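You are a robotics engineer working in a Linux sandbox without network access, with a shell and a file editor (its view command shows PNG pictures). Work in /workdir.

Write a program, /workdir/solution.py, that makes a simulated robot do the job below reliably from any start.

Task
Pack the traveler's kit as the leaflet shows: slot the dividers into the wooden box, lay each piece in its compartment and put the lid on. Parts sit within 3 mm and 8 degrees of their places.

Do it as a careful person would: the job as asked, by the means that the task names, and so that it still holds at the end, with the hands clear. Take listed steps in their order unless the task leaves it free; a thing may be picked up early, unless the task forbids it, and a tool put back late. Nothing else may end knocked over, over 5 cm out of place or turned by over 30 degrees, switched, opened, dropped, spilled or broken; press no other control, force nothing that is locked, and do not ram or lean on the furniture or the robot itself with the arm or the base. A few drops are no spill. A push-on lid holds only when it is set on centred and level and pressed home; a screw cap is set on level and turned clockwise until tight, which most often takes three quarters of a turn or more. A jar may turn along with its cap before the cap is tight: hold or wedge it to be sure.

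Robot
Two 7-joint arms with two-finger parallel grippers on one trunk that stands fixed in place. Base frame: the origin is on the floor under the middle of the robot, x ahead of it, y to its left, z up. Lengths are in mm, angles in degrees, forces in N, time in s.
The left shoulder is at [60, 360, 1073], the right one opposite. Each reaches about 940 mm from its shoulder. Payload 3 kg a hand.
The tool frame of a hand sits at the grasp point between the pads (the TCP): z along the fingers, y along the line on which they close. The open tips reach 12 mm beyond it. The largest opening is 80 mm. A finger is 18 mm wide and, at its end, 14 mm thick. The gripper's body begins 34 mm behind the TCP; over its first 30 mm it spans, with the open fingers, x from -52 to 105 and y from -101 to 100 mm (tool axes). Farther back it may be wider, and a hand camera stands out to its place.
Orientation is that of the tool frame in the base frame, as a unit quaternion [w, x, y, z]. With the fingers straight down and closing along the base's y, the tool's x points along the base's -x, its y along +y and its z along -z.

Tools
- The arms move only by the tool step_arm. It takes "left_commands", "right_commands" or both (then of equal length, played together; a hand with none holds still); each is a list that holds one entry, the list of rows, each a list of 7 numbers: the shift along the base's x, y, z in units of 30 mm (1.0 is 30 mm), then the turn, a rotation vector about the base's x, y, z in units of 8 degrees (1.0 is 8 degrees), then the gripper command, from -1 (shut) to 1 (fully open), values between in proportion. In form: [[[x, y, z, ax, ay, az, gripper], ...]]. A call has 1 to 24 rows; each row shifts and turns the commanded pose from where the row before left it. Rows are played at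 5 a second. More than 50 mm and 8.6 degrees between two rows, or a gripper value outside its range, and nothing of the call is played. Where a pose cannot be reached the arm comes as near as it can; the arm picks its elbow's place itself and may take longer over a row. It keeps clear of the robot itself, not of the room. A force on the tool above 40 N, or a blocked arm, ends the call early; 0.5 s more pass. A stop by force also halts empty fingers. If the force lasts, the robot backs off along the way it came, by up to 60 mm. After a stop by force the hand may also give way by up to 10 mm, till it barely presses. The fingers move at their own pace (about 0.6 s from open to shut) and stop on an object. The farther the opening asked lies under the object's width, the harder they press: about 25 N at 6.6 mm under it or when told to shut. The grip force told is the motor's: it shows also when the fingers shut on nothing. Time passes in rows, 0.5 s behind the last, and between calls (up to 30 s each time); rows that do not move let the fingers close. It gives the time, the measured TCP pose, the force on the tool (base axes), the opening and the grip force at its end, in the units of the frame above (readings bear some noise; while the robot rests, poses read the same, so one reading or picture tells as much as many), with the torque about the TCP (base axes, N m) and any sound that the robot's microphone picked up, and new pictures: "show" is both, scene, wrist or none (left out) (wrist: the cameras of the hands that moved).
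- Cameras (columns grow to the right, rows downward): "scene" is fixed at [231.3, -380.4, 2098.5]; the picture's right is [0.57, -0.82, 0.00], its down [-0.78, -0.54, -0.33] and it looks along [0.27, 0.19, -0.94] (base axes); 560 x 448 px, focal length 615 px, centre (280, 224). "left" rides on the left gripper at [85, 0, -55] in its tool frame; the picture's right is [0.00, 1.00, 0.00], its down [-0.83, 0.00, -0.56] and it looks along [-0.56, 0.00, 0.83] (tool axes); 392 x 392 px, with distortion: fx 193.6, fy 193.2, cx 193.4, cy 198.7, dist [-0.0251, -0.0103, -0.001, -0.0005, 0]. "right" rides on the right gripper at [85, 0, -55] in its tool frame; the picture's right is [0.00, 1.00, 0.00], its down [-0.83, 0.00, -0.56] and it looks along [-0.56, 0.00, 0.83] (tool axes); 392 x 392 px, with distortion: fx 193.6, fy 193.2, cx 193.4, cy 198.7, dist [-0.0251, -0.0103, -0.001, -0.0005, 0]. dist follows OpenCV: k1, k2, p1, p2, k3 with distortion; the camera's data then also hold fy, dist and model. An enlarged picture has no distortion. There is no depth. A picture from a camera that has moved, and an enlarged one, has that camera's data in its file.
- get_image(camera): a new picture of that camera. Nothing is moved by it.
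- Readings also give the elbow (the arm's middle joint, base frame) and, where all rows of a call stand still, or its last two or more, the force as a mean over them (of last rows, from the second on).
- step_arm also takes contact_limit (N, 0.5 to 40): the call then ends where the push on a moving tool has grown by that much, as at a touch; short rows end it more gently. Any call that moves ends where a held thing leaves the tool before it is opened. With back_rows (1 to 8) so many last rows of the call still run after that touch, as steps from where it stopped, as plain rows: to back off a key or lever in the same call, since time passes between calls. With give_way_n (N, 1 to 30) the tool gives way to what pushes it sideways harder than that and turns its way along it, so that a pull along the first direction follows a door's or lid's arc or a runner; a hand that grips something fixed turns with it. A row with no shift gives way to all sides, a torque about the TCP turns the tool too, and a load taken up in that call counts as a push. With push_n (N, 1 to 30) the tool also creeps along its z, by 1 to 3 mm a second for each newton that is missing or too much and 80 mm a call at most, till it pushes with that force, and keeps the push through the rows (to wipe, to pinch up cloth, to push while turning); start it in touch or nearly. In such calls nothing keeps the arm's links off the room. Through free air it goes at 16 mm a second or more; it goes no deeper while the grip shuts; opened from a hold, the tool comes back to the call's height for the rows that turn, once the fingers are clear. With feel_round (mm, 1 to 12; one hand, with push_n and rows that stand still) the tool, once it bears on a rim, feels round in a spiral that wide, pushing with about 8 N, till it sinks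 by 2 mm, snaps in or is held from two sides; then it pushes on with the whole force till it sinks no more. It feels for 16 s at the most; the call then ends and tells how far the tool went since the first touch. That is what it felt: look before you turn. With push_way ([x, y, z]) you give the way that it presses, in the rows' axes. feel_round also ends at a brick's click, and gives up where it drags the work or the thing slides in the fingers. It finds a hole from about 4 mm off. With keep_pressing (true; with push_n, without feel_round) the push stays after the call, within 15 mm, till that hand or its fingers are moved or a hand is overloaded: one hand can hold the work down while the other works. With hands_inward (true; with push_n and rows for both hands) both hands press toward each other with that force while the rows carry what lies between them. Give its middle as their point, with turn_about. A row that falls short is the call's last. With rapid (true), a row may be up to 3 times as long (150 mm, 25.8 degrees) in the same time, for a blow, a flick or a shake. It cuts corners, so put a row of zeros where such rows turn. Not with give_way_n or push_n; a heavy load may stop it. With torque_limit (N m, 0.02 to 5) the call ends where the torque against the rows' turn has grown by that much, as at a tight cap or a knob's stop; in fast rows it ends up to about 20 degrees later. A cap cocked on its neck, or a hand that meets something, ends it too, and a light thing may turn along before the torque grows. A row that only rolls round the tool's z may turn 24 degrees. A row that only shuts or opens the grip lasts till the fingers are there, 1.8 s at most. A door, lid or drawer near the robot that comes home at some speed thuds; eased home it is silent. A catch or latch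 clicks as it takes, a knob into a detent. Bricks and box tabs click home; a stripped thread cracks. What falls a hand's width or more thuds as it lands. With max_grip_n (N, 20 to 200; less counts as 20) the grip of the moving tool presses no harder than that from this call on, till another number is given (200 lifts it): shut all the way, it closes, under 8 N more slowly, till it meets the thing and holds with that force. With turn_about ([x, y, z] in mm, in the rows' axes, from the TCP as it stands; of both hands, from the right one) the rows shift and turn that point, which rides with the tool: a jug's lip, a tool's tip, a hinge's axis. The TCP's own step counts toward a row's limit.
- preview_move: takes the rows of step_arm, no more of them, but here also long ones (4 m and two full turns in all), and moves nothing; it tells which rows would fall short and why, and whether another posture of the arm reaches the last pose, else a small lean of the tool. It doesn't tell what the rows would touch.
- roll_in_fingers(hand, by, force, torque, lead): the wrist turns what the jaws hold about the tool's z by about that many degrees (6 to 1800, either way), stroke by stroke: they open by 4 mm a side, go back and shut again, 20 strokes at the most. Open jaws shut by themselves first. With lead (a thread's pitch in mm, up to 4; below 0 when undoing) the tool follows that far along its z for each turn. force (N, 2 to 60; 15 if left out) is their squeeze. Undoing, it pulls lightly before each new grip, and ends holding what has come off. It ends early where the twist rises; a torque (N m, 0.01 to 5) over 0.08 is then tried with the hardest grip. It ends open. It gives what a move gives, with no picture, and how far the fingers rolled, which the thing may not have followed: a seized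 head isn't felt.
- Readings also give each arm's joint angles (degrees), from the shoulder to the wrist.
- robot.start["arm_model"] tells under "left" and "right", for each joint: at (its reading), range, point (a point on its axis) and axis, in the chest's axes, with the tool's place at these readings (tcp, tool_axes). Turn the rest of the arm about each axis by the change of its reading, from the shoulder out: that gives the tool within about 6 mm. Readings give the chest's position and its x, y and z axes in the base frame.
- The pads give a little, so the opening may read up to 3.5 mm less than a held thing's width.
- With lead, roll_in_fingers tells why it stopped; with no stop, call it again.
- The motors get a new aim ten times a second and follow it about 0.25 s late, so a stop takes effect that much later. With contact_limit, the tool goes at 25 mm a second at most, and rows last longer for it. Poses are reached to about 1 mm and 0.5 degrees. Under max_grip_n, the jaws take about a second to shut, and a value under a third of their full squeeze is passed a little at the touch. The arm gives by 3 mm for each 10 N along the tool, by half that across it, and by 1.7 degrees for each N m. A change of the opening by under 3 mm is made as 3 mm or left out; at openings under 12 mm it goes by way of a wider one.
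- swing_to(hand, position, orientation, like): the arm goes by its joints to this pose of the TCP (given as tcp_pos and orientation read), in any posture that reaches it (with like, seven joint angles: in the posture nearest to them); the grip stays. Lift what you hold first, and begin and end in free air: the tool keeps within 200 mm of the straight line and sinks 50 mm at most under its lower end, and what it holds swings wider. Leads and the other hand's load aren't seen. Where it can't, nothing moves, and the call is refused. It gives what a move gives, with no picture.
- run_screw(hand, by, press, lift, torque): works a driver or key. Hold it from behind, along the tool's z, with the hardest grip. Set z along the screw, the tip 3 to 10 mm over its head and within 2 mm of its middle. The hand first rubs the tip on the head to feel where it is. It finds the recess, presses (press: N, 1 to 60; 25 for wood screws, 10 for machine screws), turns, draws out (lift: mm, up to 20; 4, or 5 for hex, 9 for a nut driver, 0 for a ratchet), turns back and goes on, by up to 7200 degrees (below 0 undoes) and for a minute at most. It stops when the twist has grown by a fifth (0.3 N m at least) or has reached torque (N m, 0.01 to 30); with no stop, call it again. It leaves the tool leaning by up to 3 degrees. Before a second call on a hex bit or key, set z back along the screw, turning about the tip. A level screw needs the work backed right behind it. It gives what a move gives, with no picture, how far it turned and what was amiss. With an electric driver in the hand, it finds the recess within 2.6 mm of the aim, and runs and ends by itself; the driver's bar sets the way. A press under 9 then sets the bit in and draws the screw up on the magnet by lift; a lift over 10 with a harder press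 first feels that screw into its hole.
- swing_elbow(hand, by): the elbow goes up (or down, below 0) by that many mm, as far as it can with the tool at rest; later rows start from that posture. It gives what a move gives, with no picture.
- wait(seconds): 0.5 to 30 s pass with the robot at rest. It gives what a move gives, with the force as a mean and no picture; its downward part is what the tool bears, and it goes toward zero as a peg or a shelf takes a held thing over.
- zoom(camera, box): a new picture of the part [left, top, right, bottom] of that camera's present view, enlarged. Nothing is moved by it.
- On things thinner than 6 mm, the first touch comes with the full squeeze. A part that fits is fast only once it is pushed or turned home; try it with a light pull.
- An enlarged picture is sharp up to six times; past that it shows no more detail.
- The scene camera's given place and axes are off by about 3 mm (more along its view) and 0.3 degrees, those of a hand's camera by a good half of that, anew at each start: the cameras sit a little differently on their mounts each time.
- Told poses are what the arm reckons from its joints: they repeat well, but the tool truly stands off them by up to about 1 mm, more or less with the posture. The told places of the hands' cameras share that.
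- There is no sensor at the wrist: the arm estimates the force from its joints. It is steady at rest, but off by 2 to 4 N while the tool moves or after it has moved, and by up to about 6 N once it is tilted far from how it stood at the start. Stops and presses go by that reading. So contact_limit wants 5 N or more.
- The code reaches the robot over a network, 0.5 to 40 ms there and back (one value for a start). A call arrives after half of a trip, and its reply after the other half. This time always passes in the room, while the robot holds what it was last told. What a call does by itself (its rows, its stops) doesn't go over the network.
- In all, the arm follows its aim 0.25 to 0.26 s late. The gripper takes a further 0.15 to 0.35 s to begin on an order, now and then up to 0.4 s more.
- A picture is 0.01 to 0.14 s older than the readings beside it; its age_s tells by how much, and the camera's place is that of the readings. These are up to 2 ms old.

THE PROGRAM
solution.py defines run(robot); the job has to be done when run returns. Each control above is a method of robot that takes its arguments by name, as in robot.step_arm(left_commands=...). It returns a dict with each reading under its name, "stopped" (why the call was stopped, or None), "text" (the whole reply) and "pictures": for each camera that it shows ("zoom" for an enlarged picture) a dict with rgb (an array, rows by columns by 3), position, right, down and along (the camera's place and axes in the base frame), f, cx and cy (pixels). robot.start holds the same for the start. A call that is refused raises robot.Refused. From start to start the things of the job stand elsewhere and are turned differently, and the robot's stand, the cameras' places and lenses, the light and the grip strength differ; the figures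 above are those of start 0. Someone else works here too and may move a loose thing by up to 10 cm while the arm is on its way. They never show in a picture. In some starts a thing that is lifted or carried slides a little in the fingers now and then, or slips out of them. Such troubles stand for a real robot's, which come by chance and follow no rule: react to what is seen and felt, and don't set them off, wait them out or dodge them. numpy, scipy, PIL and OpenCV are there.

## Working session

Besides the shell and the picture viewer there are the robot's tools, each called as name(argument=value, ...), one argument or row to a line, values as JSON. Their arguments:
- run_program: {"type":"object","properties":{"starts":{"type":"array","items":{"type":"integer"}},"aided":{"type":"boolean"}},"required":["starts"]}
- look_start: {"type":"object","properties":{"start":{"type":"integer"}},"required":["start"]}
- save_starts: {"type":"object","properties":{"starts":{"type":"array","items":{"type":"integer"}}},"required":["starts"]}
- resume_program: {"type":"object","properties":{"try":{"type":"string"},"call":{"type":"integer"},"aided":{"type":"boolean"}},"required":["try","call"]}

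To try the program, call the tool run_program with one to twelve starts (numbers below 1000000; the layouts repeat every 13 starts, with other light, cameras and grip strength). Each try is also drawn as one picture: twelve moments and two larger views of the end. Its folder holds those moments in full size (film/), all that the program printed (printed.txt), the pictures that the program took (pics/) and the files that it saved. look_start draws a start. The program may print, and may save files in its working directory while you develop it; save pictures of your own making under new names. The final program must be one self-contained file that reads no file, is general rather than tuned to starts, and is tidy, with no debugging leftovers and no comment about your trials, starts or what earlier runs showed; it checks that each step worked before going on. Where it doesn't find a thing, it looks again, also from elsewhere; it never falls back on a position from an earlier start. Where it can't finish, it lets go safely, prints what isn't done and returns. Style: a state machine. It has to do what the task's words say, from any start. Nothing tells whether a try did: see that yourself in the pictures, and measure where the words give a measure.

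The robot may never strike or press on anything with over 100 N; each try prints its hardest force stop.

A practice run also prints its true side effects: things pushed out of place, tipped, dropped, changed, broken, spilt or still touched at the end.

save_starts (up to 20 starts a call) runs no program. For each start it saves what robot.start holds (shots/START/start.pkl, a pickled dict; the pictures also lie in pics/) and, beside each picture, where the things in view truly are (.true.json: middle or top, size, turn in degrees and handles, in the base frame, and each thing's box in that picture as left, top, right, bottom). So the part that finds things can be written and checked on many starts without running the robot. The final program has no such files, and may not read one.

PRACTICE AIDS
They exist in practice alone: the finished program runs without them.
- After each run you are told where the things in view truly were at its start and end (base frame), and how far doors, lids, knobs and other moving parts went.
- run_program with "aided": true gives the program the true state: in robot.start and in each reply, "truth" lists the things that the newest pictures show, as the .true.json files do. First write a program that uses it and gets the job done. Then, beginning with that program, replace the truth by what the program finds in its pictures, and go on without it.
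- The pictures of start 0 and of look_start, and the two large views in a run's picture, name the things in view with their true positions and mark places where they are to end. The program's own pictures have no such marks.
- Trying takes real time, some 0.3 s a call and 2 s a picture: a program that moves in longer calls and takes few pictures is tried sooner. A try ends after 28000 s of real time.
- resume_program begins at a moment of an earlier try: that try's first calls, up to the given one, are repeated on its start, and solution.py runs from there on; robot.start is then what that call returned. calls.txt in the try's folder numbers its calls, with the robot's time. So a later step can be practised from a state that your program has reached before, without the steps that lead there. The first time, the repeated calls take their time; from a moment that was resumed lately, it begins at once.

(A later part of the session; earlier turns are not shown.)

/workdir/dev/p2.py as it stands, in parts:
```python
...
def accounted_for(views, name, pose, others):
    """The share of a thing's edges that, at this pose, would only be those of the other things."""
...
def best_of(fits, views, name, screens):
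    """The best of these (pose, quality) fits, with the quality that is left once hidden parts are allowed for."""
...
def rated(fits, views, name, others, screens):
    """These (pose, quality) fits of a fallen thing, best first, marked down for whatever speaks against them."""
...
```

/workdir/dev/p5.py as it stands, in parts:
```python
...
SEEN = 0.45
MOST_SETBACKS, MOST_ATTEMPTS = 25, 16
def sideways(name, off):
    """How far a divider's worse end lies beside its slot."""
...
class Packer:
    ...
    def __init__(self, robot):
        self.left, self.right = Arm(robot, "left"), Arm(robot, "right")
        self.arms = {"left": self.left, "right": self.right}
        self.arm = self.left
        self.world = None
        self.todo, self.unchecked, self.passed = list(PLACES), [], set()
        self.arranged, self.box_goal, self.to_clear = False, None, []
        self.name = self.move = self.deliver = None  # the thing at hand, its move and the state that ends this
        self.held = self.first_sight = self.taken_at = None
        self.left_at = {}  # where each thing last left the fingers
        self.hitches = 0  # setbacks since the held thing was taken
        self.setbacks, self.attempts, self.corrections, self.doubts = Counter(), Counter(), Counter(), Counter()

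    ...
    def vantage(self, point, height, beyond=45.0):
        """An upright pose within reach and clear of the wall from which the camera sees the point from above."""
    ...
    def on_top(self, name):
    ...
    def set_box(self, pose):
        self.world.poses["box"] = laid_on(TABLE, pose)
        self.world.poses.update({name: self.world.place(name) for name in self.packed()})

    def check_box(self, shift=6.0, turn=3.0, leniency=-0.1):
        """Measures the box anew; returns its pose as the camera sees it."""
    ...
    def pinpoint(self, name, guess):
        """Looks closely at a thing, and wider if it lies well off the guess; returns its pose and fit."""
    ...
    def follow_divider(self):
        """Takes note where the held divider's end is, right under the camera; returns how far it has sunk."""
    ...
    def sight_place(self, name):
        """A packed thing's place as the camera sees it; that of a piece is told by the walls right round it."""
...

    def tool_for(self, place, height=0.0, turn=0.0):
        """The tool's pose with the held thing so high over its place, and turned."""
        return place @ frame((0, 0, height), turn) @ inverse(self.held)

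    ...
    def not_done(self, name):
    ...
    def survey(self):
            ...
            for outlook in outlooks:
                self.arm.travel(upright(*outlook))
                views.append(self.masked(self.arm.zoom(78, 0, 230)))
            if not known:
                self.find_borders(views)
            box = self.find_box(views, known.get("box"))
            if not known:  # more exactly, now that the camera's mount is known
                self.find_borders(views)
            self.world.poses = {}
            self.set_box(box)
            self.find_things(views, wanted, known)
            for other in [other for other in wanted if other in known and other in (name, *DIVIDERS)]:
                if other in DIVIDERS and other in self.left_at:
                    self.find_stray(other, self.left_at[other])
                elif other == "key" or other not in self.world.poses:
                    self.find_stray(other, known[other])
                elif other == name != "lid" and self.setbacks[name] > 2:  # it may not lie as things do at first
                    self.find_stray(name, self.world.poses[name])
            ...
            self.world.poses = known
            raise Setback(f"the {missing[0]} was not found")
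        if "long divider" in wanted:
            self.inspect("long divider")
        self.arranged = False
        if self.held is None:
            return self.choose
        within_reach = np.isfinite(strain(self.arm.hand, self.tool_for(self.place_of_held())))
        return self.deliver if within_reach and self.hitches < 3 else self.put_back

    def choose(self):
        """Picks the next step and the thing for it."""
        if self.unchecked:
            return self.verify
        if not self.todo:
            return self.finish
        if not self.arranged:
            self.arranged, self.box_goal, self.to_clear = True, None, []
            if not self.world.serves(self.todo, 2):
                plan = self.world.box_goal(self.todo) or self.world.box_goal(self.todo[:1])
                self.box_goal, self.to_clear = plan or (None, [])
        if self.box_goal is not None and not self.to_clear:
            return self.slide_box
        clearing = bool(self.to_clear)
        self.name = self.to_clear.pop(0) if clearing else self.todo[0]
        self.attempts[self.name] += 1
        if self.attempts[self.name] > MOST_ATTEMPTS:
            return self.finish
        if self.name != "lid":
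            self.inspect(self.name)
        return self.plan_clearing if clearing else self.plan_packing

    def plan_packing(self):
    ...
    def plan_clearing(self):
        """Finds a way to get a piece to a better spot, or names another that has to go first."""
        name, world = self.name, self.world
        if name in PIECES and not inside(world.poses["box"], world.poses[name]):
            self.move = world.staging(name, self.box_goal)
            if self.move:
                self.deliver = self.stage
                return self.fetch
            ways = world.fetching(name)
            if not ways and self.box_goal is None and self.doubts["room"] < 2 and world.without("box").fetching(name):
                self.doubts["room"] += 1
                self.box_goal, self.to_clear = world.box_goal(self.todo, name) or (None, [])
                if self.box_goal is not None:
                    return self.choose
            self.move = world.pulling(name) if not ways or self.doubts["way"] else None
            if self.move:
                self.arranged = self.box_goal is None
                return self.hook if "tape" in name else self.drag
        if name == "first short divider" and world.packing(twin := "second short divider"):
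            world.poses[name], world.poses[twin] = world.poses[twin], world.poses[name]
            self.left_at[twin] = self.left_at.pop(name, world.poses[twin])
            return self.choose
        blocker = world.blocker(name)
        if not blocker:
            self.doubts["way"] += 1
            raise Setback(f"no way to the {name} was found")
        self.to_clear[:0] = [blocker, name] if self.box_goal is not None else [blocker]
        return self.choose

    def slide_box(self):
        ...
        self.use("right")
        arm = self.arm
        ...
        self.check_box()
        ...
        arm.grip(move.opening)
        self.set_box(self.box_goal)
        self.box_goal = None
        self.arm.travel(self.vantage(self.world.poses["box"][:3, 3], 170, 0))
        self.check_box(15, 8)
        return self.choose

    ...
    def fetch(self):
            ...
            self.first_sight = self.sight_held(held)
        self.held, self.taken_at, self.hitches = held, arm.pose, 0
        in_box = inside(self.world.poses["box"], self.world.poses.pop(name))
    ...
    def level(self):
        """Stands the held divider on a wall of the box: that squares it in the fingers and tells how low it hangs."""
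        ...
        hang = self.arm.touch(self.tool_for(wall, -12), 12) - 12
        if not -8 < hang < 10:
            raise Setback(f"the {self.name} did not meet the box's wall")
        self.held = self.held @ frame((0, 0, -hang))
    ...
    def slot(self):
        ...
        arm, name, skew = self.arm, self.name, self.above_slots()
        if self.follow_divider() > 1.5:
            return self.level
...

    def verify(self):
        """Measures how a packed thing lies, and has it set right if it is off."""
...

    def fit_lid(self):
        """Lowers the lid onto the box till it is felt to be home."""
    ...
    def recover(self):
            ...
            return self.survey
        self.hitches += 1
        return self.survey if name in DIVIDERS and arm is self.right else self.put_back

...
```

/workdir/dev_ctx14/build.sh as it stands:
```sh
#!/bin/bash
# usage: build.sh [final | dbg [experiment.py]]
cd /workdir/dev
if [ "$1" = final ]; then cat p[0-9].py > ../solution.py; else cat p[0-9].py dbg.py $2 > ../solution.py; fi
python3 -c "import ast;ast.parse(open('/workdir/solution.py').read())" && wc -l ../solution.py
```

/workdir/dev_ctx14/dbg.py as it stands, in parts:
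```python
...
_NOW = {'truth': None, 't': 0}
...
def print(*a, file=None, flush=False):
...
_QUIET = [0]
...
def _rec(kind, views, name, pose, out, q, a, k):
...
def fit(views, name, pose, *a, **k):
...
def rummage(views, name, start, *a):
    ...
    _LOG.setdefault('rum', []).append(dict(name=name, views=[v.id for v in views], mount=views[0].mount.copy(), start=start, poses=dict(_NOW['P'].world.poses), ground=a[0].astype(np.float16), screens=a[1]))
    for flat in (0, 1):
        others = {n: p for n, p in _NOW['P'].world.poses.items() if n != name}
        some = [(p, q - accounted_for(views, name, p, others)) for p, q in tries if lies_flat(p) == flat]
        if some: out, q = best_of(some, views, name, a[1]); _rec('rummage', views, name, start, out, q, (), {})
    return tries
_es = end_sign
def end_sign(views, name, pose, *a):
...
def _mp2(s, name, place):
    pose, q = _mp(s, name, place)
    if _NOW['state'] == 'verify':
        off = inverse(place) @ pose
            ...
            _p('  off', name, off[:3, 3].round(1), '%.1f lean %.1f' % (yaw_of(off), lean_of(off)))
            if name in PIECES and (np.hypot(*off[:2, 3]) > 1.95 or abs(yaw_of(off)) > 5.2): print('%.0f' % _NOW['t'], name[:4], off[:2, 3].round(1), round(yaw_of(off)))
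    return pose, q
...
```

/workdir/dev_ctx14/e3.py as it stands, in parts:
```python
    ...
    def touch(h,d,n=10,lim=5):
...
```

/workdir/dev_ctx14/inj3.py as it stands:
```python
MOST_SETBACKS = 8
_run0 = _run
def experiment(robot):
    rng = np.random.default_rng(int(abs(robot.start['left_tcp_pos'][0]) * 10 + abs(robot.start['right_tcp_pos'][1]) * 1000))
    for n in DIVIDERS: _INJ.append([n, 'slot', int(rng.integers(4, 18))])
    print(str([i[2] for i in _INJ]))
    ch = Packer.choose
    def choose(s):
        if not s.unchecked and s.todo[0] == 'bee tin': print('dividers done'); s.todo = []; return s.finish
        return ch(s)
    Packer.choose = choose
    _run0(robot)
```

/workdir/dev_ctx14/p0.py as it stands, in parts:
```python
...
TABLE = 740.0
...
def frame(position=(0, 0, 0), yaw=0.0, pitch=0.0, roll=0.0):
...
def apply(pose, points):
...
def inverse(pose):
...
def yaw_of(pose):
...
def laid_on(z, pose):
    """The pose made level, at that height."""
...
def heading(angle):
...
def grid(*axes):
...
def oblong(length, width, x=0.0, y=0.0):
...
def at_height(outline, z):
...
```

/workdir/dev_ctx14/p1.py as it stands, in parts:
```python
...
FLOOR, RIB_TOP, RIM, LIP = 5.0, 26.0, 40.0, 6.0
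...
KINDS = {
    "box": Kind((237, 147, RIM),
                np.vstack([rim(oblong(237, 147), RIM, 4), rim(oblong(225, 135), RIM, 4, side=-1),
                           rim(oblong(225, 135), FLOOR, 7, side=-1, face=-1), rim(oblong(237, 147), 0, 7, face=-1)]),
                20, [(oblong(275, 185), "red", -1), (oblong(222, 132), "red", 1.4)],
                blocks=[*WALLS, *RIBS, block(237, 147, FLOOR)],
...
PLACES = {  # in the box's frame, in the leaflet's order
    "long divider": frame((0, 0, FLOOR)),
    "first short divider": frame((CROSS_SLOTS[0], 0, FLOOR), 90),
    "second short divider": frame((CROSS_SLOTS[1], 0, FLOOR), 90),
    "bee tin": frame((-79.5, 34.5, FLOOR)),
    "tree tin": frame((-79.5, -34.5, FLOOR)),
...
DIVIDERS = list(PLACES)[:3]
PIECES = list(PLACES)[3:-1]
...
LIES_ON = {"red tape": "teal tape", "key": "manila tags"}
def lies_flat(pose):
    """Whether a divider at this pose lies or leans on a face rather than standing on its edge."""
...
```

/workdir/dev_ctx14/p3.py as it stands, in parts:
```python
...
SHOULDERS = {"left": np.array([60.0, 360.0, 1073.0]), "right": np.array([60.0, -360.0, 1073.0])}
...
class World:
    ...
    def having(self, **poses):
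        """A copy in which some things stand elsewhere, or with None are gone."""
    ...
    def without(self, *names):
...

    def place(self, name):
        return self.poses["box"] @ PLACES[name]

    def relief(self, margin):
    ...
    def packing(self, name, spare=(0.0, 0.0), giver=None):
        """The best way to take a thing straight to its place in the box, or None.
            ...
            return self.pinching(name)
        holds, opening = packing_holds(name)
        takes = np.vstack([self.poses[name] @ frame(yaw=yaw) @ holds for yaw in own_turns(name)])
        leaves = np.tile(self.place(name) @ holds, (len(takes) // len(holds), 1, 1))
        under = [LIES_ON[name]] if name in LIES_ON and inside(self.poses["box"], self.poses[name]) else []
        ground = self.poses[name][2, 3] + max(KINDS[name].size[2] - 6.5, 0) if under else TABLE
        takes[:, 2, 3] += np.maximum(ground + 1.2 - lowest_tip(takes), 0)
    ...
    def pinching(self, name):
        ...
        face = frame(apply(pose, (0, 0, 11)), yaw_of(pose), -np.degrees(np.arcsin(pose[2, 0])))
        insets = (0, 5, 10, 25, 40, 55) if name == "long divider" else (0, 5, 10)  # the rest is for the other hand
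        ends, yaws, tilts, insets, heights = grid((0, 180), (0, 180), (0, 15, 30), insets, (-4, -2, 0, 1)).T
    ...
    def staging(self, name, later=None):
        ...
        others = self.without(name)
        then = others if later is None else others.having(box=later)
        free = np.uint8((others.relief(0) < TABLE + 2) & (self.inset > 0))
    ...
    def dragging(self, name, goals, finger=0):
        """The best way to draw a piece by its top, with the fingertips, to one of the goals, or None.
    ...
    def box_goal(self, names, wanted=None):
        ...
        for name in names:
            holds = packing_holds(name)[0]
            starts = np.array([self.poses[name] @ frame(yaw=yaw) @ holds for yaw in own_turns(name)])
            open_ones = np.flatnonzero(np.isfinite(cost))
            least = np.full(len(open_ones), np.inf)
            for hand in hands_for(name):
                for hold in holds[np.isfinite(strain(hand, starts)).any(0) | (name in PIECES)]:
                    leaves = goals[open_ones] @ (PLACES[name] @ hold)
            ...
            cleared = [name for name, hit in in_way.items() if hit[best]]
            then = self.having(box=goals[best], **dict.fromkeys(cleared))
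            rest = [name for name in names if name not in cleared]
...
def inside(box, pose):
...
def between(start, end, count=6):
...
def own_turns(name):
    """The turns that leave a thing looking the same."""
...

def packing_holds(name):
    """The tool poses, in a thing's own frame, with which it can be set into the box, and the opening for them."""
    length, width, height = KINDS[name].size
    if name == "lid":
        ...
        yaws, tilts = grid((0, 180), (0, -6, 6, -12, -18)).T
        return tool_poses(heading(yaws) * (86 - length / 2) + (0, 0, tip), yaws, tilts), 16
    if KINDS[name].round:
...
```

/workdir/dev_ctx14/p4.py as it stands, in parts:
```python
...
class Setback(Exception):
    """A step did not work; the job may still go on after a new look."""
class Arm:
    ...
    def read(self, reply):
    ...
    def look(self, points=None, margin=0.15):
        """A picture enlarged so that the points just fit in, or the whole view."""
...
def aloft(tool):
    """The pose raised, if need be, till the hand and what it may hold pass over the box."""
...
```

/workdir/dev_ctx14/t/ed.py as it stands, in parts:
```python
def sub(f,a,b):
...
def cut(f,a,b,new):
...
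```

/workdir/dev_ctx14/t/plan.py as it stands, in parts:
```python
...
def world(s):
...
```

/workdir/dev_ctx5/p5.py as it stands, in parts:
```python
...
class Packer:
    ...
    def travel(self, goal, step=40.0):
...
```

```bash
cd /workdir && sed -n 262,300p dev/p5.py; echo ......; sed -n 300,549p dev/p2.py
```

```text
    def follow_divider(self):
        """Takes note where the held divider's end is, right under the camera; returns how far it has sunk."""
        arm, (length, _, height), sunk = self.arm, KINDS[self.name].size, 0.0
        end = np.array([np.sign(self.held[0, 0]) * length / 2, 0, height])
        for window in (16, 7):
            view = arm.look(apply(arm.pose @ self.held, end + grid([-window, window], [0], [0])), 0.2)
            seen, quality = fit_held([view], self.name, arm.pose, self.held)
            if quality > SEEN - 0.1:
                along, _, sunk = apply(seen, end) - apply(self.held, end)
                self.held = shifted(self.held, (along, 0, 0))
        return sunk

    def above_slots(self):
        """Takes the held divider over its place, askew; returns by how much it is turned."""
        skew = (20 if self.name == "long divider" else 26) * np.sign(winding(self.arm.hand, self.move.leave))
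        self.arm.travel(self.tool_for(self.place_of_held(), 62, skew) @ frame((-22, 0, 0)), 25)
        return skew

    def line_up(self):
        """Brings the held divider over its slots. False if it hangs so low that it keeps pushing the box along."""
        for _ in range(2):
            self.check_box(9)
            place = self.place_of_held()
            off = inverse(place) @ self.arm.pose @ self.held
            self.held = self.held @ frame((-off[0, 3], 0, 0))  # lengthwise the walls have centred it
            if sideways(self.name, off) < 2.5:
                return True
            self.arm.move(self.tool_for(place, UNDER_RIM))
        return False

    def sight_place(self, name):
        """A packed thing's place as the camera sees it; that of a piece is told by the walls right round it."""
        box = self.check_box()
        if name in PIECES:
            view = self.arm.look(apply(box @ frame((*PLACES[name][:2, 3], RIM)), at_height(oblong(96, 80), 0)), 0.05)
            closer, quality = fit([view], "box", box, 2, 0, fittings=DIVIDERS)
            box = closer if quality > SEEN else box
        return box @ PLACES[name]
......
    """
    edges, own = box_model(fittings) if name == "box" else (KINDS[name].edges, [])
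    ranges = np.array([*np.broadcast_to(shift, 2), rise, turn, *np.broadcast_to(lean, 2)], float)
    middle = upper_face(pose) if lies_flat(pose) else frame((0, 0, KINDS[name].face))

    def place(_, values):
        change = np.zeros(6)
        change[ranges > 0] = values
        return pose @ middle @ frame(change[:3], *change[3:]) @ inverse(middle), None

    values, quality = align(views, edges, place, ranges[ranges > 0], lambda at: [(at, own), *screens],
                            KINDS[name].golden)
    return place(None, values)[0], quality


def exposed(views, name, pose, screens):
    """How far a fit at that pose can be trusted: less and less as more of the thing would be out of sight."""
    edges = KINDS[name].edges
    top = apply(pose, edges[edges[:, 11] > 0, :3])
    return min(1.0, np.mean([view.shows(top, screens).mean() for view in views]) / 0.9) ** 2


def traces(view, name, pose):
    """Where a thing's edges show in the picture, and which way they run there."""
    edges = KINDS[name].edges
    edges = edges[facing(edges, apply(inverse(pose), view.camera()[:3, 3]))]
    pixels = view.project(apply(pose, edges[:, :3]))
    return pixels, unit(view.project(apply(pose, edges[:, :3] + edges[:, 3:6])) - pixels)


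def accounted_for(views, name, pose, others):
    """The share of a thing's edges that, at this pose, would only be those of the other things."""
    shares = []
    for view in views:
        pixels, ways = traces(view, name, pose)
        known, known_ways = map(np.vstack, zip(*(traces(view, *other) for other in others.items())))
        off = pixels[:, None] - known
        along, across = (np.abs((off * way).sum(-1)) for way in (known_ways, known_ways[:, ::-1] * [1, -1]))
        shares.append(((along < 5) & (across < 2) & (np.abs(ways @ known_ways.T) > 0.97)).any(1).mean())
    return np.mean(shares)


def wooden(views, name, pose, screens):
    """From 0 to 1, how well the colours bear out a divider at this pose; a face seen edge-on tells nothing."""
    points = apply(pose, grid(np.linspace(-0.47, 0.47, 30) * KINDS[name].size[0], [0], span(3, 19, 4)))
    wood = face = 0.3 * len(points)
    for view in views:
        weights = np.abs(unit(points - view.camera()[:3, 3]) @ pose[:3, 1]) * view.shows(points, screens)
        wood += weights @ view.colour("wood", view.sample(view.project(points)))
        face += weights.sum()
    return min(wood / face / 0.8, 1.0)


def in_walls(name, pose, box):
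    """Whether a divider at this pose would reach into the table or into the floor or a wall of the box."""
    half = KINDS[name].size[0] / 2 - 3
    points = apply(inverse(box) @ pose, grid(span(-half, half, 1), [0], [3, 19]))
    outside = (np.abs(points[:, :2]) - (115.5, 70.5)).max(1)
    return bool((points[:, 2] < np.select([outside < -1.5, outside < 1.5], [FLOOR - 1, RIM - 1], -3)).any())


def best_of(fits, views, name, screens):
    """The best of these (pose, quality) fits, with the quality that is left once hidden parts are allowed for."""
    fits = [(pose, quality * exposed(views, name, pose, screens)) for pose, quality in fits]
    return max(fits, key=lambda found: found[1])


def fit_held(views, name, tool, held):
    """Like fit for a thing in the jaws, where it can only slide and pivot between the pads. Poses are the tool's."""
    ranges = [6, 6, 6, 1.2, 4 if name == "lid" else 0.5]

    def place(_, values):
        return tool @ frame((values[0], values[3], values[1]), 0, values[2]) @ held @ frame(yaw=values[4]), None

    values, quality = align(views, KINDS[name].edges, place, ranges, golden=KINDS[name].golden)
    return inverse(tool) @ place(None, values)[0], quality


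def balance(heights, along):
    """The height of the middle, and the slope, at which a beam comes to rest on the ground heights along it."""
    slopes = span(-0.4, 0.4, 0.02)
    middles = np.array([(heights - slope * along).max(-1) for slope in slopes])
    return middles.min(0), slopes[middles.argmin(0)]


def come_to_rest(length, pose, ground):
    """How a long thing lies if it is let down from this pose onto the ground, given as a height for each cell."""
    pose, along = laid_on(0, pose), span(-length / 2, length / 2, 2)
    height, slope = balance(ground[cells_of(apply(pose, grid(along, [0], [0])))], along)
    return shifted(pose, height * UP) @ frame(pitch=-np.degrees(np.arctan(slope)))


def flat_spots(views, length, start, ground):
    """The likeliest poses of a flat divider near the start: two long edges with an even band between."""
    def strength(first, second):
        change = np.linalg.norm(first - second, axis=-1)
        return (change / (change + 0.1)).mean(-1)

    steps, along = grid(span(-60, 60, 12), span(-90, 90, 2), span(-50, 50, 2)), np.linspace(-0.47, 0.47, 16) * length
    middles, yaws = apply(start, at_height(steps[:, :2], 0)), yaw_of(start) + steps[:, 2]
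    lines = middles[:, None] + along[:, None] * heading(yaws)[:, None]
    heights, slopes = balance(cv2.dilate(ground, np.ones((5, 5)))[cells_of(lines)], along)
    lines[..., 2] = heights[:, None] + 3 + slopes[:, None] * along
    for view in views:
        sides = [lines + side * heading(yaws + 90)[:, None] for side in (-13, -8.5, 8.5, 13)]
        tones = [view.sample(view.project(side.reshape(-1, 3))).reshape(lines.shape) for side in sides]
        merit = np.minimum(strength(*tones[:2]), strength(*tones[2:])) - strength(*tones[1:3])
        for _ in range(5):
            best = merit.argmax()
            merit[(np.abs(steps - steps[best]) < (20, 9, 7)).all(1)] = -1
            face = frame(lines[best].mean(0), yaws[best], -np.degrees(np.arctan(slopes[best])))
            yield face @ inverse(upper_face(frame(roll=90)))


def settle(views, name, pose, screens):
    """Like fit for a rough guess at a fallen divider. If it lies flat, its notches tell which way round."""
    def notched(pose):
        lines = [apply(pose, grid(span(x - 5, x + 5, 0.4), [upper_face(pose)[1, 3]], [z])) for x, z in NOTCHES[name]]
        return sum(np.ptp(view.sample(view.project(line))[:, 0]) for view in views for line in lines)

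    for ranges in ((15, 6 if lies_flat(pose) else 4), 4, 7, (5, 25 if lies_flat(pose) else 15)), (4, 2, 3, (2, 8)):
        pose, quality = fit(views, name, pose, *ranges, screens)
    turns = [pose @ frame((0, 0, 11), yaw, pitch) @ frame((0, 0, -11)) for yaw, pitch in grid((0, 180), (0, 180))]
    return max(turns, key=notched if lies_flat(pose) else lambda turned: turned[2, 2]), quality


def rummage(views, name, start, ground, screens):
    """The poses, each with its fit, at which a thing that fell from the start pose onto the ground may lie."""
    kind, tries = KINDS[name], []
    if name in DIVIDERS or name == "key":
        for x, y in grid((-16, 0, 16), (-32, -16, 0, 16, 32)):
            for length in (kind.size[0], 20):  # its ends may have caught on something or not
                guess = come_to_rest(length, start @ frame((x, y, 0)), ground)
                tries += [fit(views, name, guess @ frame(yaw=yaw), 9, 10, 4, (4, 0), screens)
                          for yaw in np.arange(0, kind.turn, 180)]
    if name in DIVIDERS:
        leaning = [pose @ frame((0, 0, 22), roll=roll) @ frame((0, 0, -22))
                   for pose, _ in sorted(tries, key=lambda found: -found[1])[:5] for roll in (-50, 50)]
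        guesses = [*flat_spots(views, kind.size[0], start, ground), *leaning]
        return tries + [settle(views, name, guess, screens) for guess in guesses]
    near = paint(np.zeros(SHAPE, np.uint8), disc(220, *start[:2, 3]), 1) > 0
    if name == "lid":
        for base in TABLE + np.array([0, 22, 38]):
            guess = search(views, kind, near, base)[0]
            for pitch, roll in grid((-14, 0, 14), (-24, -12, 0, 12, 24)) if base > TABLE else [(0, 0)]:
                rough, _ = fit(views, name, guess @ frame(pitch=pitch, roll=roll), 16, 6, 10, 7)
                tries.append(fit(views, name, rough, 5, 2, 5, 3))
        return tries
    support = cv2.dilate(ground, np.ones((15, 15)))
    for base in TABLE + np.array([0, 10, 22, 38]):
        guess = search(views, kind, near & (ground < base + 7) & (support > base - 9), base)[0]
        lean = 12, 0 if name == "key" else 12
        tries.append(fit(views, name, guess, 7, 8 if kind.turn else 0, 7, lean, screens))
    return tries


def rated(fits, views, name, others, screens):
    """These (pose, quality) fits of a fallen thing, best first, marked down for whatever speaks against them."""
    def rate(pose, quality):
        if name != "lid":  # whose edges may well lie over those of the box
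            quality -= accounted_for(views, name, pose, others)
        if name in DIVIDERS:
            quality *= wooden(views, name, pose, screens) * (0.7 if in_walls(name, pose, others["box"]) else 1)
        return pose, quality * exposed(views, name, pose, screens)

    return sorted((rate(*found) for found in fits), key=lambda found: -found[1])


def honed(tries, views, name, others, screens):
    """Fits the likeliest poses of a fallen divider anew, also shifted lengthwise, till one of them convinces."""
    fits = []
    for count, along in (12, 0), (4, 12), (4, -12), (4, 0):
        guesses = []
        for pose, _ in tries:
            if all(np.abs(corners_of(name, pose) - corners_of(name, other)).max() > 5 for other in guesses):
                guesses.append(pose)
        fits += [settle(views, name, guess @ frame((along, 0, 0)), screens) for guess in guesses[:count]]
        tries = rated(fits, views, name, others, screens)
        if tries[0][1] > 0.9:
            break
    return tries


def end_sign(views, name, pose, screens=()):
    """Above 0 if the pictures show the thing lying this way round, below 0 if the other way, else 0."""
    def evidence(at):
        if name == "stamp box":  # the stamp at +x is the bluer one
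            lines = [grid(span(5, 16, 1), span(-9, 9, 1), [16])]
            measure = lambda tones: tones[:, 2].mean() + 0.5 * tones[:, 1].mean()
        else:
            lines = KINDS[name].marks
            measure = lambda tones: np.abs(tones[4:] - 2 * tones[2:-2] + tones[:-4]).mean()
        values = [measure(view.sample(view.project(apply(at, line)))) for view in views for line in lines
                  if view.shows(apply(at, line), screens).all()]
        return np.mean(values) if values else np.nan
    return float(np.nan_to_num(evidence(pose) - evidence(pose @ frame(yaw=180))))


def seal_turn(view, pose):
    """By how much a tin's seal is turned from this pose, told by the lobes of its wax."""
    rays = heading(np.arange(360))[:, None] * np.arange(18.8, 14, -0.1)[:, None] + (0, 0, 13.7)
    tones = view.sample(view.project(apply(pose, rays.reshape(-1, 3)))).reshape(360, -1, 3)
    saturation = np.linalg.norm(tones[..., 1:] - view.cast, axis=-1)
    wax = np.maximum.accumulate(saturation > np.percentile(saturation, [15, 85]).mean(), axis=1)
    likeness = np.fft.rfft(wax.sum(1)) * np.fft.rfft(SEAL).conj()
    likeness[:3] = 0  # size, centring and slant say nothing about the turn
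    return float(np.fft.irfft(likeness).argmax())


def seal_relief(view, pose, radius):
    """The lines pressed into a tin's seal, as seen from straight above and nearly free of the lighting."""
    steps = span(-radius, radius, 0.2)
    tones = view.sample(view.project(apply(pose, grid(steps, steps, [15])))).reshape(len(steps), -1, 3)
    slope = np.sqrt((cv2.Sobel(tones, -1, 1, 0) ** 2 + cv2.Sobel(tones, -1, 0, 1) ** 2).sum(-1))
    slope /= slope + cv2.GaussianBlur(slope, (0, 0), 4) + 1e-6
    return cv2.GaussianBlur(slope, (0, 0), 1) - cv2.GaussianBlur(slope, (0, 0), 3)


def seal_moved(first, second, held):
    """Whether a tin, held at that pose in the tool frame, has turned or slid between two views."""
    now, turns = seal_relief(second, second.tool @ held, 15), np.arange(-12, 13)
    before = [seal_relief(first, first.tool @ held @ frame(yaw=turn), 9) for turn in turns]
    matches = np.array([cv2.matchTemplate(now, relief, cv2.TM_CCOEFF_NORMED) for relief in before])
    turn, *cell = np.unravel_index(matches.argmax(), matches.shape)
    return abs(turns[turn]) > 3 or np.linalg.norm(np.subtract(cell, matches.shape[1] // 2)) * 0.2 > 2


def identify(views, name, pose, shift, screens=()):
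    """Like fit, but also finds which way round the thing lies."""
    if "tin" in name:
        for _ in range(2):
            pose, _ = fit(views, name, pose, shift, 0, screens=screens)
            pose = pose @ frame(yaw=seal_turn(views[0], pose))
        return fit(views, name, pose, 2, 0, screens=screens)
    if name == "key":
        tries = [fit(views, name, pose @ frame(yaw=yaw), shift, 8, screens=screens) for yaw in (0, 180)]
        return fit(views, name, best_of(tries, views, name, screens)[0], 3, 2, screens=screens)
    pose, quality = fit(views, name, pose, shift, 8 if KINDS[name].turn else 0, screens=screens)
    return pose @ frame(yaw=180 * (end_sign(views, name, pose, screens) < 0)), quality


def calibrate(views, name, pose):
    """From pictures of one thing with the hand turned differently: its pose and how the camera truly sits."""
    def place(_, values):
        return pose @ frame((*values[:2], 0), values[2]), frame(values[3:6], *values[6:])

    own = WALLS if name == "box" else []
    values, quality = align(views, KINDS[name].edges, place, [5, 5, 2, 7, 7, 7, 0.5, 0.5, 0.5], lambda at: [(at, own)])
    return *place(None, values), quality
```

```bash
cd /workdir && cp -r dev dev_ctx15 && cat dev/t/why.py && OMP_NUM_THREADS=1 python3 dev/t/why.py 'range(61,79)'; cat dev/t/ed.py; ls dev/t; ls runs | tail -30
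```

```text
# why.py CASE... : can the planner take that fallen divider?
import sys; A=sys.argv[1:]; sys.argv=sys.argv[:1]
exec(open('/workdir/dev/t/rum2.py').read().split("if __name__")[0]); exec(open('/workdir/dev/t/rumv5.py').read())
import os
F='/workdir/dev/t/rumposes.pkl'; K=pickle.load(open(F,'rb')) if os.path.exists(F) else {}
def pose_of(i): return passes(C[i],views_of(C[i]))[-1]
B={'near':frame((545,-150,TABLE),180),'right':frame((720,-560,TABLE),-90),'far':frame((965,-150,TABLE),0)}
if __name__=='__main__':
    I=eval(A[0]); new=[i for i in I if i not in K]
    with mp.Pool(2) as P: K.update(zip(new,P.map(pose_of,new,1)))
    pickle.dump(K,open(F,'wb'))
    for i in I:
        c=C[i]; n=c['name']; p=K[i][0]; w=World({**c['poses'],n:p},B); m=w.packing(n); rel=inverse(w.poses['box'])@p
        print(i,c['run'],n[:5],'flat' if lies_flat(p) else 'std',apply(rel,(0,0,11)).round(),round(yaw_of(rel)),'pitch',round(np.degrees(np.arcsin(p[2,0]))),'roll',round(np.degrees(np.arcsin(p[2,1]))),m and round(m.cost,1))
61 063/213 long  std [  2. -32.  32.] -10 pitch -9 roll -2 1.1
62 063/213 first flat [-54.  -6.  27.] -46 pitch -15 roll 69 None
63 063/213 first std [-45.   0.  31.] 90 pitch -5 roll 0 0.1
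64 063/213 secon std [-52.  -2.  28.] 90 pitch -5 roll 26 2.6
65 063/308 long  std [-11.  12.  33.] 18 pitch -9 roll 3 0.4
66 063/308 long  std [-11.  13.  34.] 18 pitch -9 roll 3 0.4
67 063/309 long  std [-13.   7.  34.] -21 pitch -9 roll -4 0.4
68 063/309 first std [-45.   0.  16.] 102 pitch 0 roll 0 None
69 063/309 secon std [66. -1. 27.] 100 pitch 0 roll 0 0.7
70 063/310 long  std [-15.   7.  35.] 18 pitch -9 roll 3 0.4
71 063/310 first std [-45.   0.  16.] -82 pitch 0 roll 1 0.7
72 063/310 secon std [251. 201.  15.] 4 pitch 0 roll 0 0.0
73 063/310 secon std [-19.   1.  27.] -84 pitch 0 roll 0 1.9
74 063/311 long  std [-12.  -9.  34.] -16 pitch -9 roll -3 0.4
75 063/311 first std [-45.  -0.  16.] 101 pitch 0 roll 3 0.7
76 063/312 long  std [-4.  1. 16.] -20 pitch 0 roll 0 0.0
77 063/312 first std [-45.   1.  17.] 99 pitch 0 roll 0 0.7
78 063/312 secon std [24. -0. 17.] 97 pitch 0 roll 0 0.7
def sub(f,a,b):
    f='/workdir/dev/'+f; s=open(f).read(); assert s.count(a)==1,(f,s.count(a),a); open(f,'w').write(s.replace(a,b))
def cut(f,a,b,new):
    f='/workdir/dev/'+f; s=open(f).read(); i=s.index(a); j=s.index(b,i) if b else len(s); open(f,'w').write(s[:i]+new+s[j:])
bend.py
bias.py
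box.py
boxalias.py
boxreg.py
col.py
dims.py
dims2.py
dims3.py
dims4.py
dims5.py
dragmc.py
ed.py
end033.txt
end059.txt
end060.txt
endchk.py
ev.py
finaloff.py
heldturn.py
heldturn2.py
heldturn3.py
hues.py
k213.py
key.py
key2.py
key3.py
key4.py
leaf.py
lg.sh
lib.py
lidrum.py
lidstat.py
marg.py
near.py
path.py
pieceerr.py
plan.py
planall.sh
prelid.py
pv.py
q.py
q6.py
q7.py
qs.py
qs2.py
qs3.py
refit.py
reg.py
rum.py
rum2.py
rumposes.pkl
rumset.pkl
rumset.py
rumv1.py
rumv2.py
rumv3.py
rumv4.py
rumv5.py
scan.py
seal.py
seal2.py
shapes.py
shapes2.py
show.py
simplan.py
surv.py
surveys.pkl
svreg.py
track.py
vbias.py
wall.py
wallmap.py
why.py
wid.py
wr.py
zs.py
059_start2007
059_start2008
060_start2009
060_start2010
060_start2011
060_start2012
060_start2013
060_start2014
061_start144
061_start149
061_start187
061_start205
061_start206
061_start210
061_start213
061_start301
061_start302
061_start303
062_start144
062_start213
062_start304
062_start305
062_start306
062_start307
063_start213
063_start308
063_start309
063_start310
063_start311
063_start312
```

```bash
cd /workdir && python3 - <<'E'
exec(open('/workdir/dev/t/ed.py').read())
# p3
sub('p3.py','''    def place(self, name):
        return self.poses["box"] @ PLACES[name]
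''','''    def with_box(self, box):
        """A copy in which the box stands elsewhere, with all that is in it."""
        old = self.poses["box"]
        return self.having(**{name: box @ inverse(old) @ pose for name, pose in self.poses.items() if inside(old, pose)})

    def place(self, name):
        return self.poses["box"] @ PLACES[name]
''')
sub('p3.py','''        holds, opening = packing_holds(name)
        takes = np.vstack([self.poses[name] @ frame(yaw=yaw) @ holds for yaw in own_turns(name)])
        leaves = np.tile(self.place(name) @ holds, (len(takes) // len(holds), 1, 1))
        under = [LIES_ON[name]] if name in LIES_ON and inside(self.poses["box"], self.poses[name]) else []
''','''        in_box = inside(self.poses["box"], self.poses[name])
        holds, opening = packing_holds(name, in_box or giver is not None)
        takes = np.vstack([self.poses[name] @ frame(yaw=yaw) @ holds for yaw in own_turns(name)])
        leaves = np.tile(self.place(name) @ holds, (len(takes) // len(holds), 1, 1))
        under = [LIES_ON[name]] if name in LIES_ON and in_box else []
''')
sub('p3.py','''def packing_holds(name):
    """The tool poses, in a thing's own frame, with which it can be set into the box, and the opening for them."""
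''','''def packing_holds(name, cramped=False):
    """The tool poses, in a thing's own frame, with which it can be set into the box, and the opening for them.

    A divider is held with one end right under the camera; where it is cramped, a little farther from that end.
    """
''')
sub('p3.py','''heading(yaws) * (86 - length / 2) + (0, 0, tip)''','''heading(yaws) * (86 + 3 * cramped - length / 2) + (0, 0, tip)''')
sub('p3.py','''else (0, 5, 10)  # the rest is for the other hand''','''else (0, 5, 10, 20)  # leaves the rest free''')
sub('p3.py','''            holds = packing_holds(name)[0]
            starts = np.array([self.poses[name] @ frame(yaw=yaw) @ holds for yaw in own_turns(name)])
            open_ones''','''            pose, holds = self.poses[name], packing_holds(name)[0]
            starts = np.array([pose @ frame(yaw=yaw) @ holds for yaw in own_turns(name)])
            regrasped = name in PIECES or lies_flat(pose) or inside(box, pose)
            if lies_flat(pose) and inside(box, pose):  # it goes along with the box, and is for the left hand
                far = np.linalg.norm((goals @ inverse(box) @ pose)[:, :2, 3] - SHOULDERS["left"][:2], axis=1)
                cost += np.maximum(far - 760, 0) / 20
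            open_ones''')
sub('p3.py','''.any(0) | (name in PIECES)]:''','''.any(0) | regrasped]:''')
sub('p3.py','''            then = self.having(box=goals[best], **dict.fromkeys(cleared))''','''            then = self.with_box(goals[best]).without(*cleared)''')
sub('p3.py','''others.having(box=later)''','''others.with_box(later)''')
E
awk 'length>120' dev/p?.py; cat dev/t/lib.py | head -30; dev/build.sh final; OMP_NUM_THREADS=1 python3 dev/t/why.py 'range(61,79)'
```

```text
        return self.having(**{name: box @ inverse(old) @ pose for name, pose in self.poses.items() if inside(old, pose)})
import sys,pickle,glob,time; sys.path.insert(0,'/workdir/dev')
exec(''.join(open(f).read() for f in sorted(glob.glob('/workdir/dev/p[0-9].py'))))
_wi=World.__init__
def _wi2(s,poses,borders): _wi(s,poses,borders); s.borders=borders
World.__init__=_wi2
from layouts import truth
from mont import mont
def mkview(p,mount=np.eye(4)):
    T=np.eye(4); T[:3,:3]=p['R']; T[:3,3]=p['tcp']
    v=View(p,T,p['w'],mount,p.get('cast',np.array([-0.03,-0.1]))); v.rgb=p['rgb']; return v
def draw(v,pose,edges,screens=(),sc=2,im=None,col=(0,255,0)):
    if im is None: im=cv2.resize(v.rgb,None,fx=sc,fy=sc,interpolation=cv2.INTER_CUBIC)
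    P=apply(pose,edges[:,:3]); k=facing(edges,apply(inverse(pose),v.camera()[:3,3]))
    k&=v.shows(P,screens)
    for u in v.project(P[k]): cv2.circle(im,tuple(np.rint(((u+.5)*sc-.5)*16).astype(int).tolist()),16,col,-1,cv2.LINE_AA,4)
    return im

TN={'box':'keepsake box','lid':'keepsake box lid','divider rest':'divider rest','key rest':'key rest','long divider':'long divider','bee tin':'bee seal tin','tree tin':'tree seal tin','teal tape':'teal washi tape','stamp box':'postage stamp box','pink tickets':'pink ticket bundle','manila tags':'manila tag bundle','red tape':'red washi tape','key':'little brass key'}
def alltruth(s):
    T={}
    for k in (s%13,s%13+13):
        if k<20: T.update(truth(k))
    o=glob.glob(f'/workdir/runs/008_start{s%13}/out.pkl')
    if o:
        for p in pickle.load(open(o[0],'rb'))['survey']:
            for t in p['truth']:
                if 'short' not in t['name'] and 'size' in t: T.setdefault(t['name'],t)
    return T
def tpose(t): return frame([*t['centre'][:2],t['foot_top_z'][0]],t['yaw'])
2350 ../solution.py
61 063/213 long  std [  2. -32.  32.] -10 pitch -9 roll -2 1.1
62 063/213 first flat [-54.  -6.  27.] -46 pitch -15 roll 69 None
63 063/213 first std [-45.   0.  31.] 90 pitch -5 roll 0 0.1
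64 063/213 secon std [-52.  -2.  28.] 90 pitch -5 roll 26 2.8
65 063/308 long  std [-11.  12.  33.] 18 pitch -9 roll 3 0.4
66 063/308 long  std [-11.  13.  34.] 18 pitch -9 roll 3 0.4
67 063/309 long  std [-13.   7.  34.] -21 pitch -9 roll -4 0.4
68 063/309 first std [-45.   0.  16.] 102 pitch 0 roll 0 0.7
69 063/309 secon std [66. -1. 27.] 100 pitch 0 roll 0 0.7
70 063/310 long  std [-15.   7.  35.] 18 pitch -9 roll 3 0.4
71 063/310 first std [-45.   0.  16.] -82 pitch 0 roll 1 0.0
72 063/310 secon std [251. 201.  15.] 4 pitch 0 roll 0 0.0
73 063/310 secon std [-19.   1.  27.] -84 pitch 0 roll 0 1.9
74 063/311 long  std [-12.  -9.  34.] -16 pitch -9 roll -3 0.4
75 063/311 first std [-45.  -0.  16.] 101 pitch 0 roll 3 0.7
76 063/312 long  std [-4.  1. 16.] -20 pitch 0 roll 0 0.0
77 063/312 first std [-45.   1.  17.] 99 pitch 0 roll 0 0.0
78 063/312 secon std [24. -0. 17.] 97 pitch 0 roll 0 0.0
```

```bash
cd /workdir && python3 - <<'E'
exec(open('/workdir/dev/t/ed.py').read())
sub('p3.py','''        return self.having(**{name: box @ inverse(old) @ pose for name, pose in self.poses.items() if inside(old, pose)})
''','''        moved = {name: box @ inverse(old) @ pose for name, pose in self.poses.items() if inside(old, pose)}
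        return self.having(**moved)
''')
sub('p5.py','''        self.hitches = 0  # setbacks since the held thing was taken
''','''        self.rounds = 0  # how often the held divider has been levelled
''')
sub('p5.py','''        self.world.poses["box"] = laid_on(TABLE, pose)
        self.world.poses.update(''','''        self.world = self.world.with_box(laid_on(TABLE, pose))
        self.world.poses.update(''')
sub('p5.py','''            self.world.poses = {}
            self.set_box(box)''','''            self.world.poses = {"box": box}
            self.set_box(box)''')
sub('p5.py','''        """Takes note where the held divider's end is, right under the camera; returns how far it has sunk."""
        arm, (length, _, height), sunk = self.arm, KINDS[self.name].size, 0.0
''','''        """Takes note where the held divider's end is, right under the camera; returns whether it hangs level."""
        arm, (length, _, height), sunk = self.arm, KINDS[self.name].size, np.inf
''')
sub('p5.py','''        return sunk
''','''        return abs(sunk) < 1.5
''')
sub('p5.py','''        if self.follow_divider() > 1.5:''','''        if not self.follow_divider():''')
sub('p5.py','''        return self.deliver if within_reach and self.hitches < 3 else self.put_back''','''        return self.level if within_reach else self.put_back''')
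sub('p5.py','''self.held, self.taken_at, self.hitches = held, arm.pose, 0''','''self.held, self.taken_at, self.rounds = held, arm.pose, 0''')
sub('p5.py','''        self.hitches += 1
        return self.survey if name''','''        return self.survey if name''')
sub('p5.py','''        self.attempts[self.name] += 1
        if self.attempts[self.name] > MOST_ATTEMPTS:
            return self.finish
        if self.attempts[self.name] > 2:  # an earlier''','''        self.attempts[self.name] += 1
        self.rounds += 1
        if self.attempts[self.name] > MOST_ATTEMPTS:
            return self.finish
        if self.rounds > 4:
            return self.put_back
        if self.attempts[self.name] > 2:  # an earlier''')
sub('p5.py','''        if not -8 < hang < 10:
''','''        if hang > 3:  # it may be aslant, and sit tight
            hang = self.arm.touch(self.tool_for(wall, -4), 25, 2) - 4
        if not -8 < hang < 10:
''')
sub('p5.py','''        if name == "first short divider" and world.packing(twin := "second short divider"):
''','''        twin = "second short divider"
        if name == "first short divider" and not inside(world.poses["box"], world.poses[name]) and world.packing(twin):
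''')
sub('p5.py','''        self.set_box(self.box_goal)
        self.box_goal = None
''','''        self.set_box(self.box_goal)
        self.left_at.update({name: pose for name, pose in self.world.poses.items() if inside(self.box_goal, pose)})
        self.box_goal = None
''')
cut('p5.py','''    def sight_place(self, name):''','''    def tool_for(''','''    def sight_packed(self, name, height, aside=0.0):
        """How a packed thing lies off its place, as seen from so high over it and so far to its near side."""
        spots = apply(self.world.place(name), grid([0], [-aside, aside], [0]))
        self.arm.travel(aloft(self.arm.aim))
        self.arm.opening = 80
        self.arm.travel(self.vantage(min(spots, key=lambda spot: np.linalg.norm(spot - SHOULDERS["right"])), height))
        box = self.check_box()
        if name in PIECES:  # the walls right round it tell its place best
            view = self.arm.look(apply(box @ frame((*PLACES[name][:2, 3], RIM)), at_height(oblong(96, 80), 0)), 0.05)
            closer, quality = fit([view], "box", box, 2, 0, fittings=DIVIDERS)
            box = closer if quality > SEEN else box
        pose, quality = self.pinpoint(name, box @ PLACES[name])
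        if quality < SEEN - 0.1:
            self.not_done(name)
            raise Setback(f"the {name} is not in its place")
        return inverse(box @ PLACES[name]) @ pose

''')
cut('p5.py','''    def verify(self):''','''    def fit_lid(self):''','''    def verify_divider(self):
        """Looks at a divider from the side, where one that stands too high also seems to be beside its slots."""
        name = self.name
        if sideways(name, self.sight_packed(name, 170, 60)) > 2.5:
            self.not_done(name)
            raise Setback(f"the {name} is not down in its slots")
        self.passed.add(self.unchecked.pop(0))
        return self.choose

    def verify_piece(self):
        """Measures how a packed piece lies, and has it set right if it is off."""
        name, off = self.name, self.sight_packed(self.name, 140)
        error = max(np.linalg.norm(off[:2, 3]) / 3, abs(yaw_of(off)) / 8 * ("tape" not in name))
        place, retake = self.world.place(name), name in LIES_ON
        self.world.poses[name], self.move = place @ off, None
        if error > (1 if self.corrections[name] > 2 else 0.7 if name in self.passed else 0.6):
            self.corrections[name] += 1
            if self.corrections[name] > MOST_ATTEMPTS / 2:
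                return self.finish
            stubborn = "tin" in name and self.corrections[name] > 1  # a tin may follow the fingers' turn only in part
            turn = yaw_of(off) * (1 if "tape" in name else -1 if stubborn else 0)
            goals = between(place @ frame(yaw=turn), place @ off, 3)[:2]  # all the way, or else half of it
            self.move = self.world.packing(name) if retake else self.world.dragging(name, goals)
        if self.move and retake:
            self.not_done(name)
        elif self.move:
            self.unchecked += self.on_top(name)
            return self.drag
        elif error > 1:
            raise Setback(f"the {name} can't be reached in its compartment")
        else:
            self.passed.add(self.unchecked.pop(0))
        return self.choose

''')
sub('p5.py','''        if self.unchecked:
            return self.verify
''','''        if self.unchecked:
            self.name = self.unchecked[0]
            return self.verify_divider if self.name in DIVIDERS else self.verify_piece
''')
sub('dbg.py',"""    if _NOW['state'] == 'verify':""","""    if _NOW['state'] in ('verify_piece', 'verify_divider'):""")
sub('dbg.py',"""            if name in PIECES and (np""","""            if name in DIVIDERS: print(name[:3], 'side %.1f q%.2f' % (sideways(name, off), q))
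            if name in PIECES and (np""")
sub('dbg.py',"""    for flat in (0, 1):
        others = {n: p for n, p in _NOW['P'].world.poses.items() if n != name}
        some = [(p, q - accounted_for(views, name, p, others)) for p, q in tries if lies_flat(p) == flat]
        if some: out, q = best_of(some, views, name, a[1]); _rec('rummage', views, name, start, out, q, (), {})
    return tries
""","""    out, q = rated(tries, views, name, {n: p for n, p in _NOW['P'].world.poses.items() if n != name}, a[1])[0]
    _rec('rummage', views, name, start, out, q, (), {})
    return tries
_hon = honed
def honed(tries, views, name, *a):
    _QUIET[0] += 1
    try: r = _hon(tries, views, name, *a)
    finally: _QUIET[0] -= 1
    _rec('honed', views, name, tries[0][0], *r[0], (), {})
    return r
""")
E
grep -n "hitches\|sight_place\|self.verify\b" dev/p?.py dev/*.py dev/t/simplan.py; awk 'length>120' dev/p?.py; dev/build.sh dbg inj3.py; grep -n "MOST_SETBACKS" dev/*.py
```

```text
2517 ../solution.py
dev/dbg.py:121:MOST_SETBACKS = 10
dev/inj1.py:1:MOST_SETBACKS = 14
dev/inj2.py:1:MOST_SETBACKS = 8
dev/inj3.py:1:MOST_SETBACKS = 8
dev/p5.py:14:MOST_SETBACKS, MOST_ATTEMPTS = 25, 16
dev/p5.py:760:        excess = sum(self.setbacks.values()) - MOST_SETBACKS
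dev/xlid2.py:1:MOST_SETBACKS = 12
```

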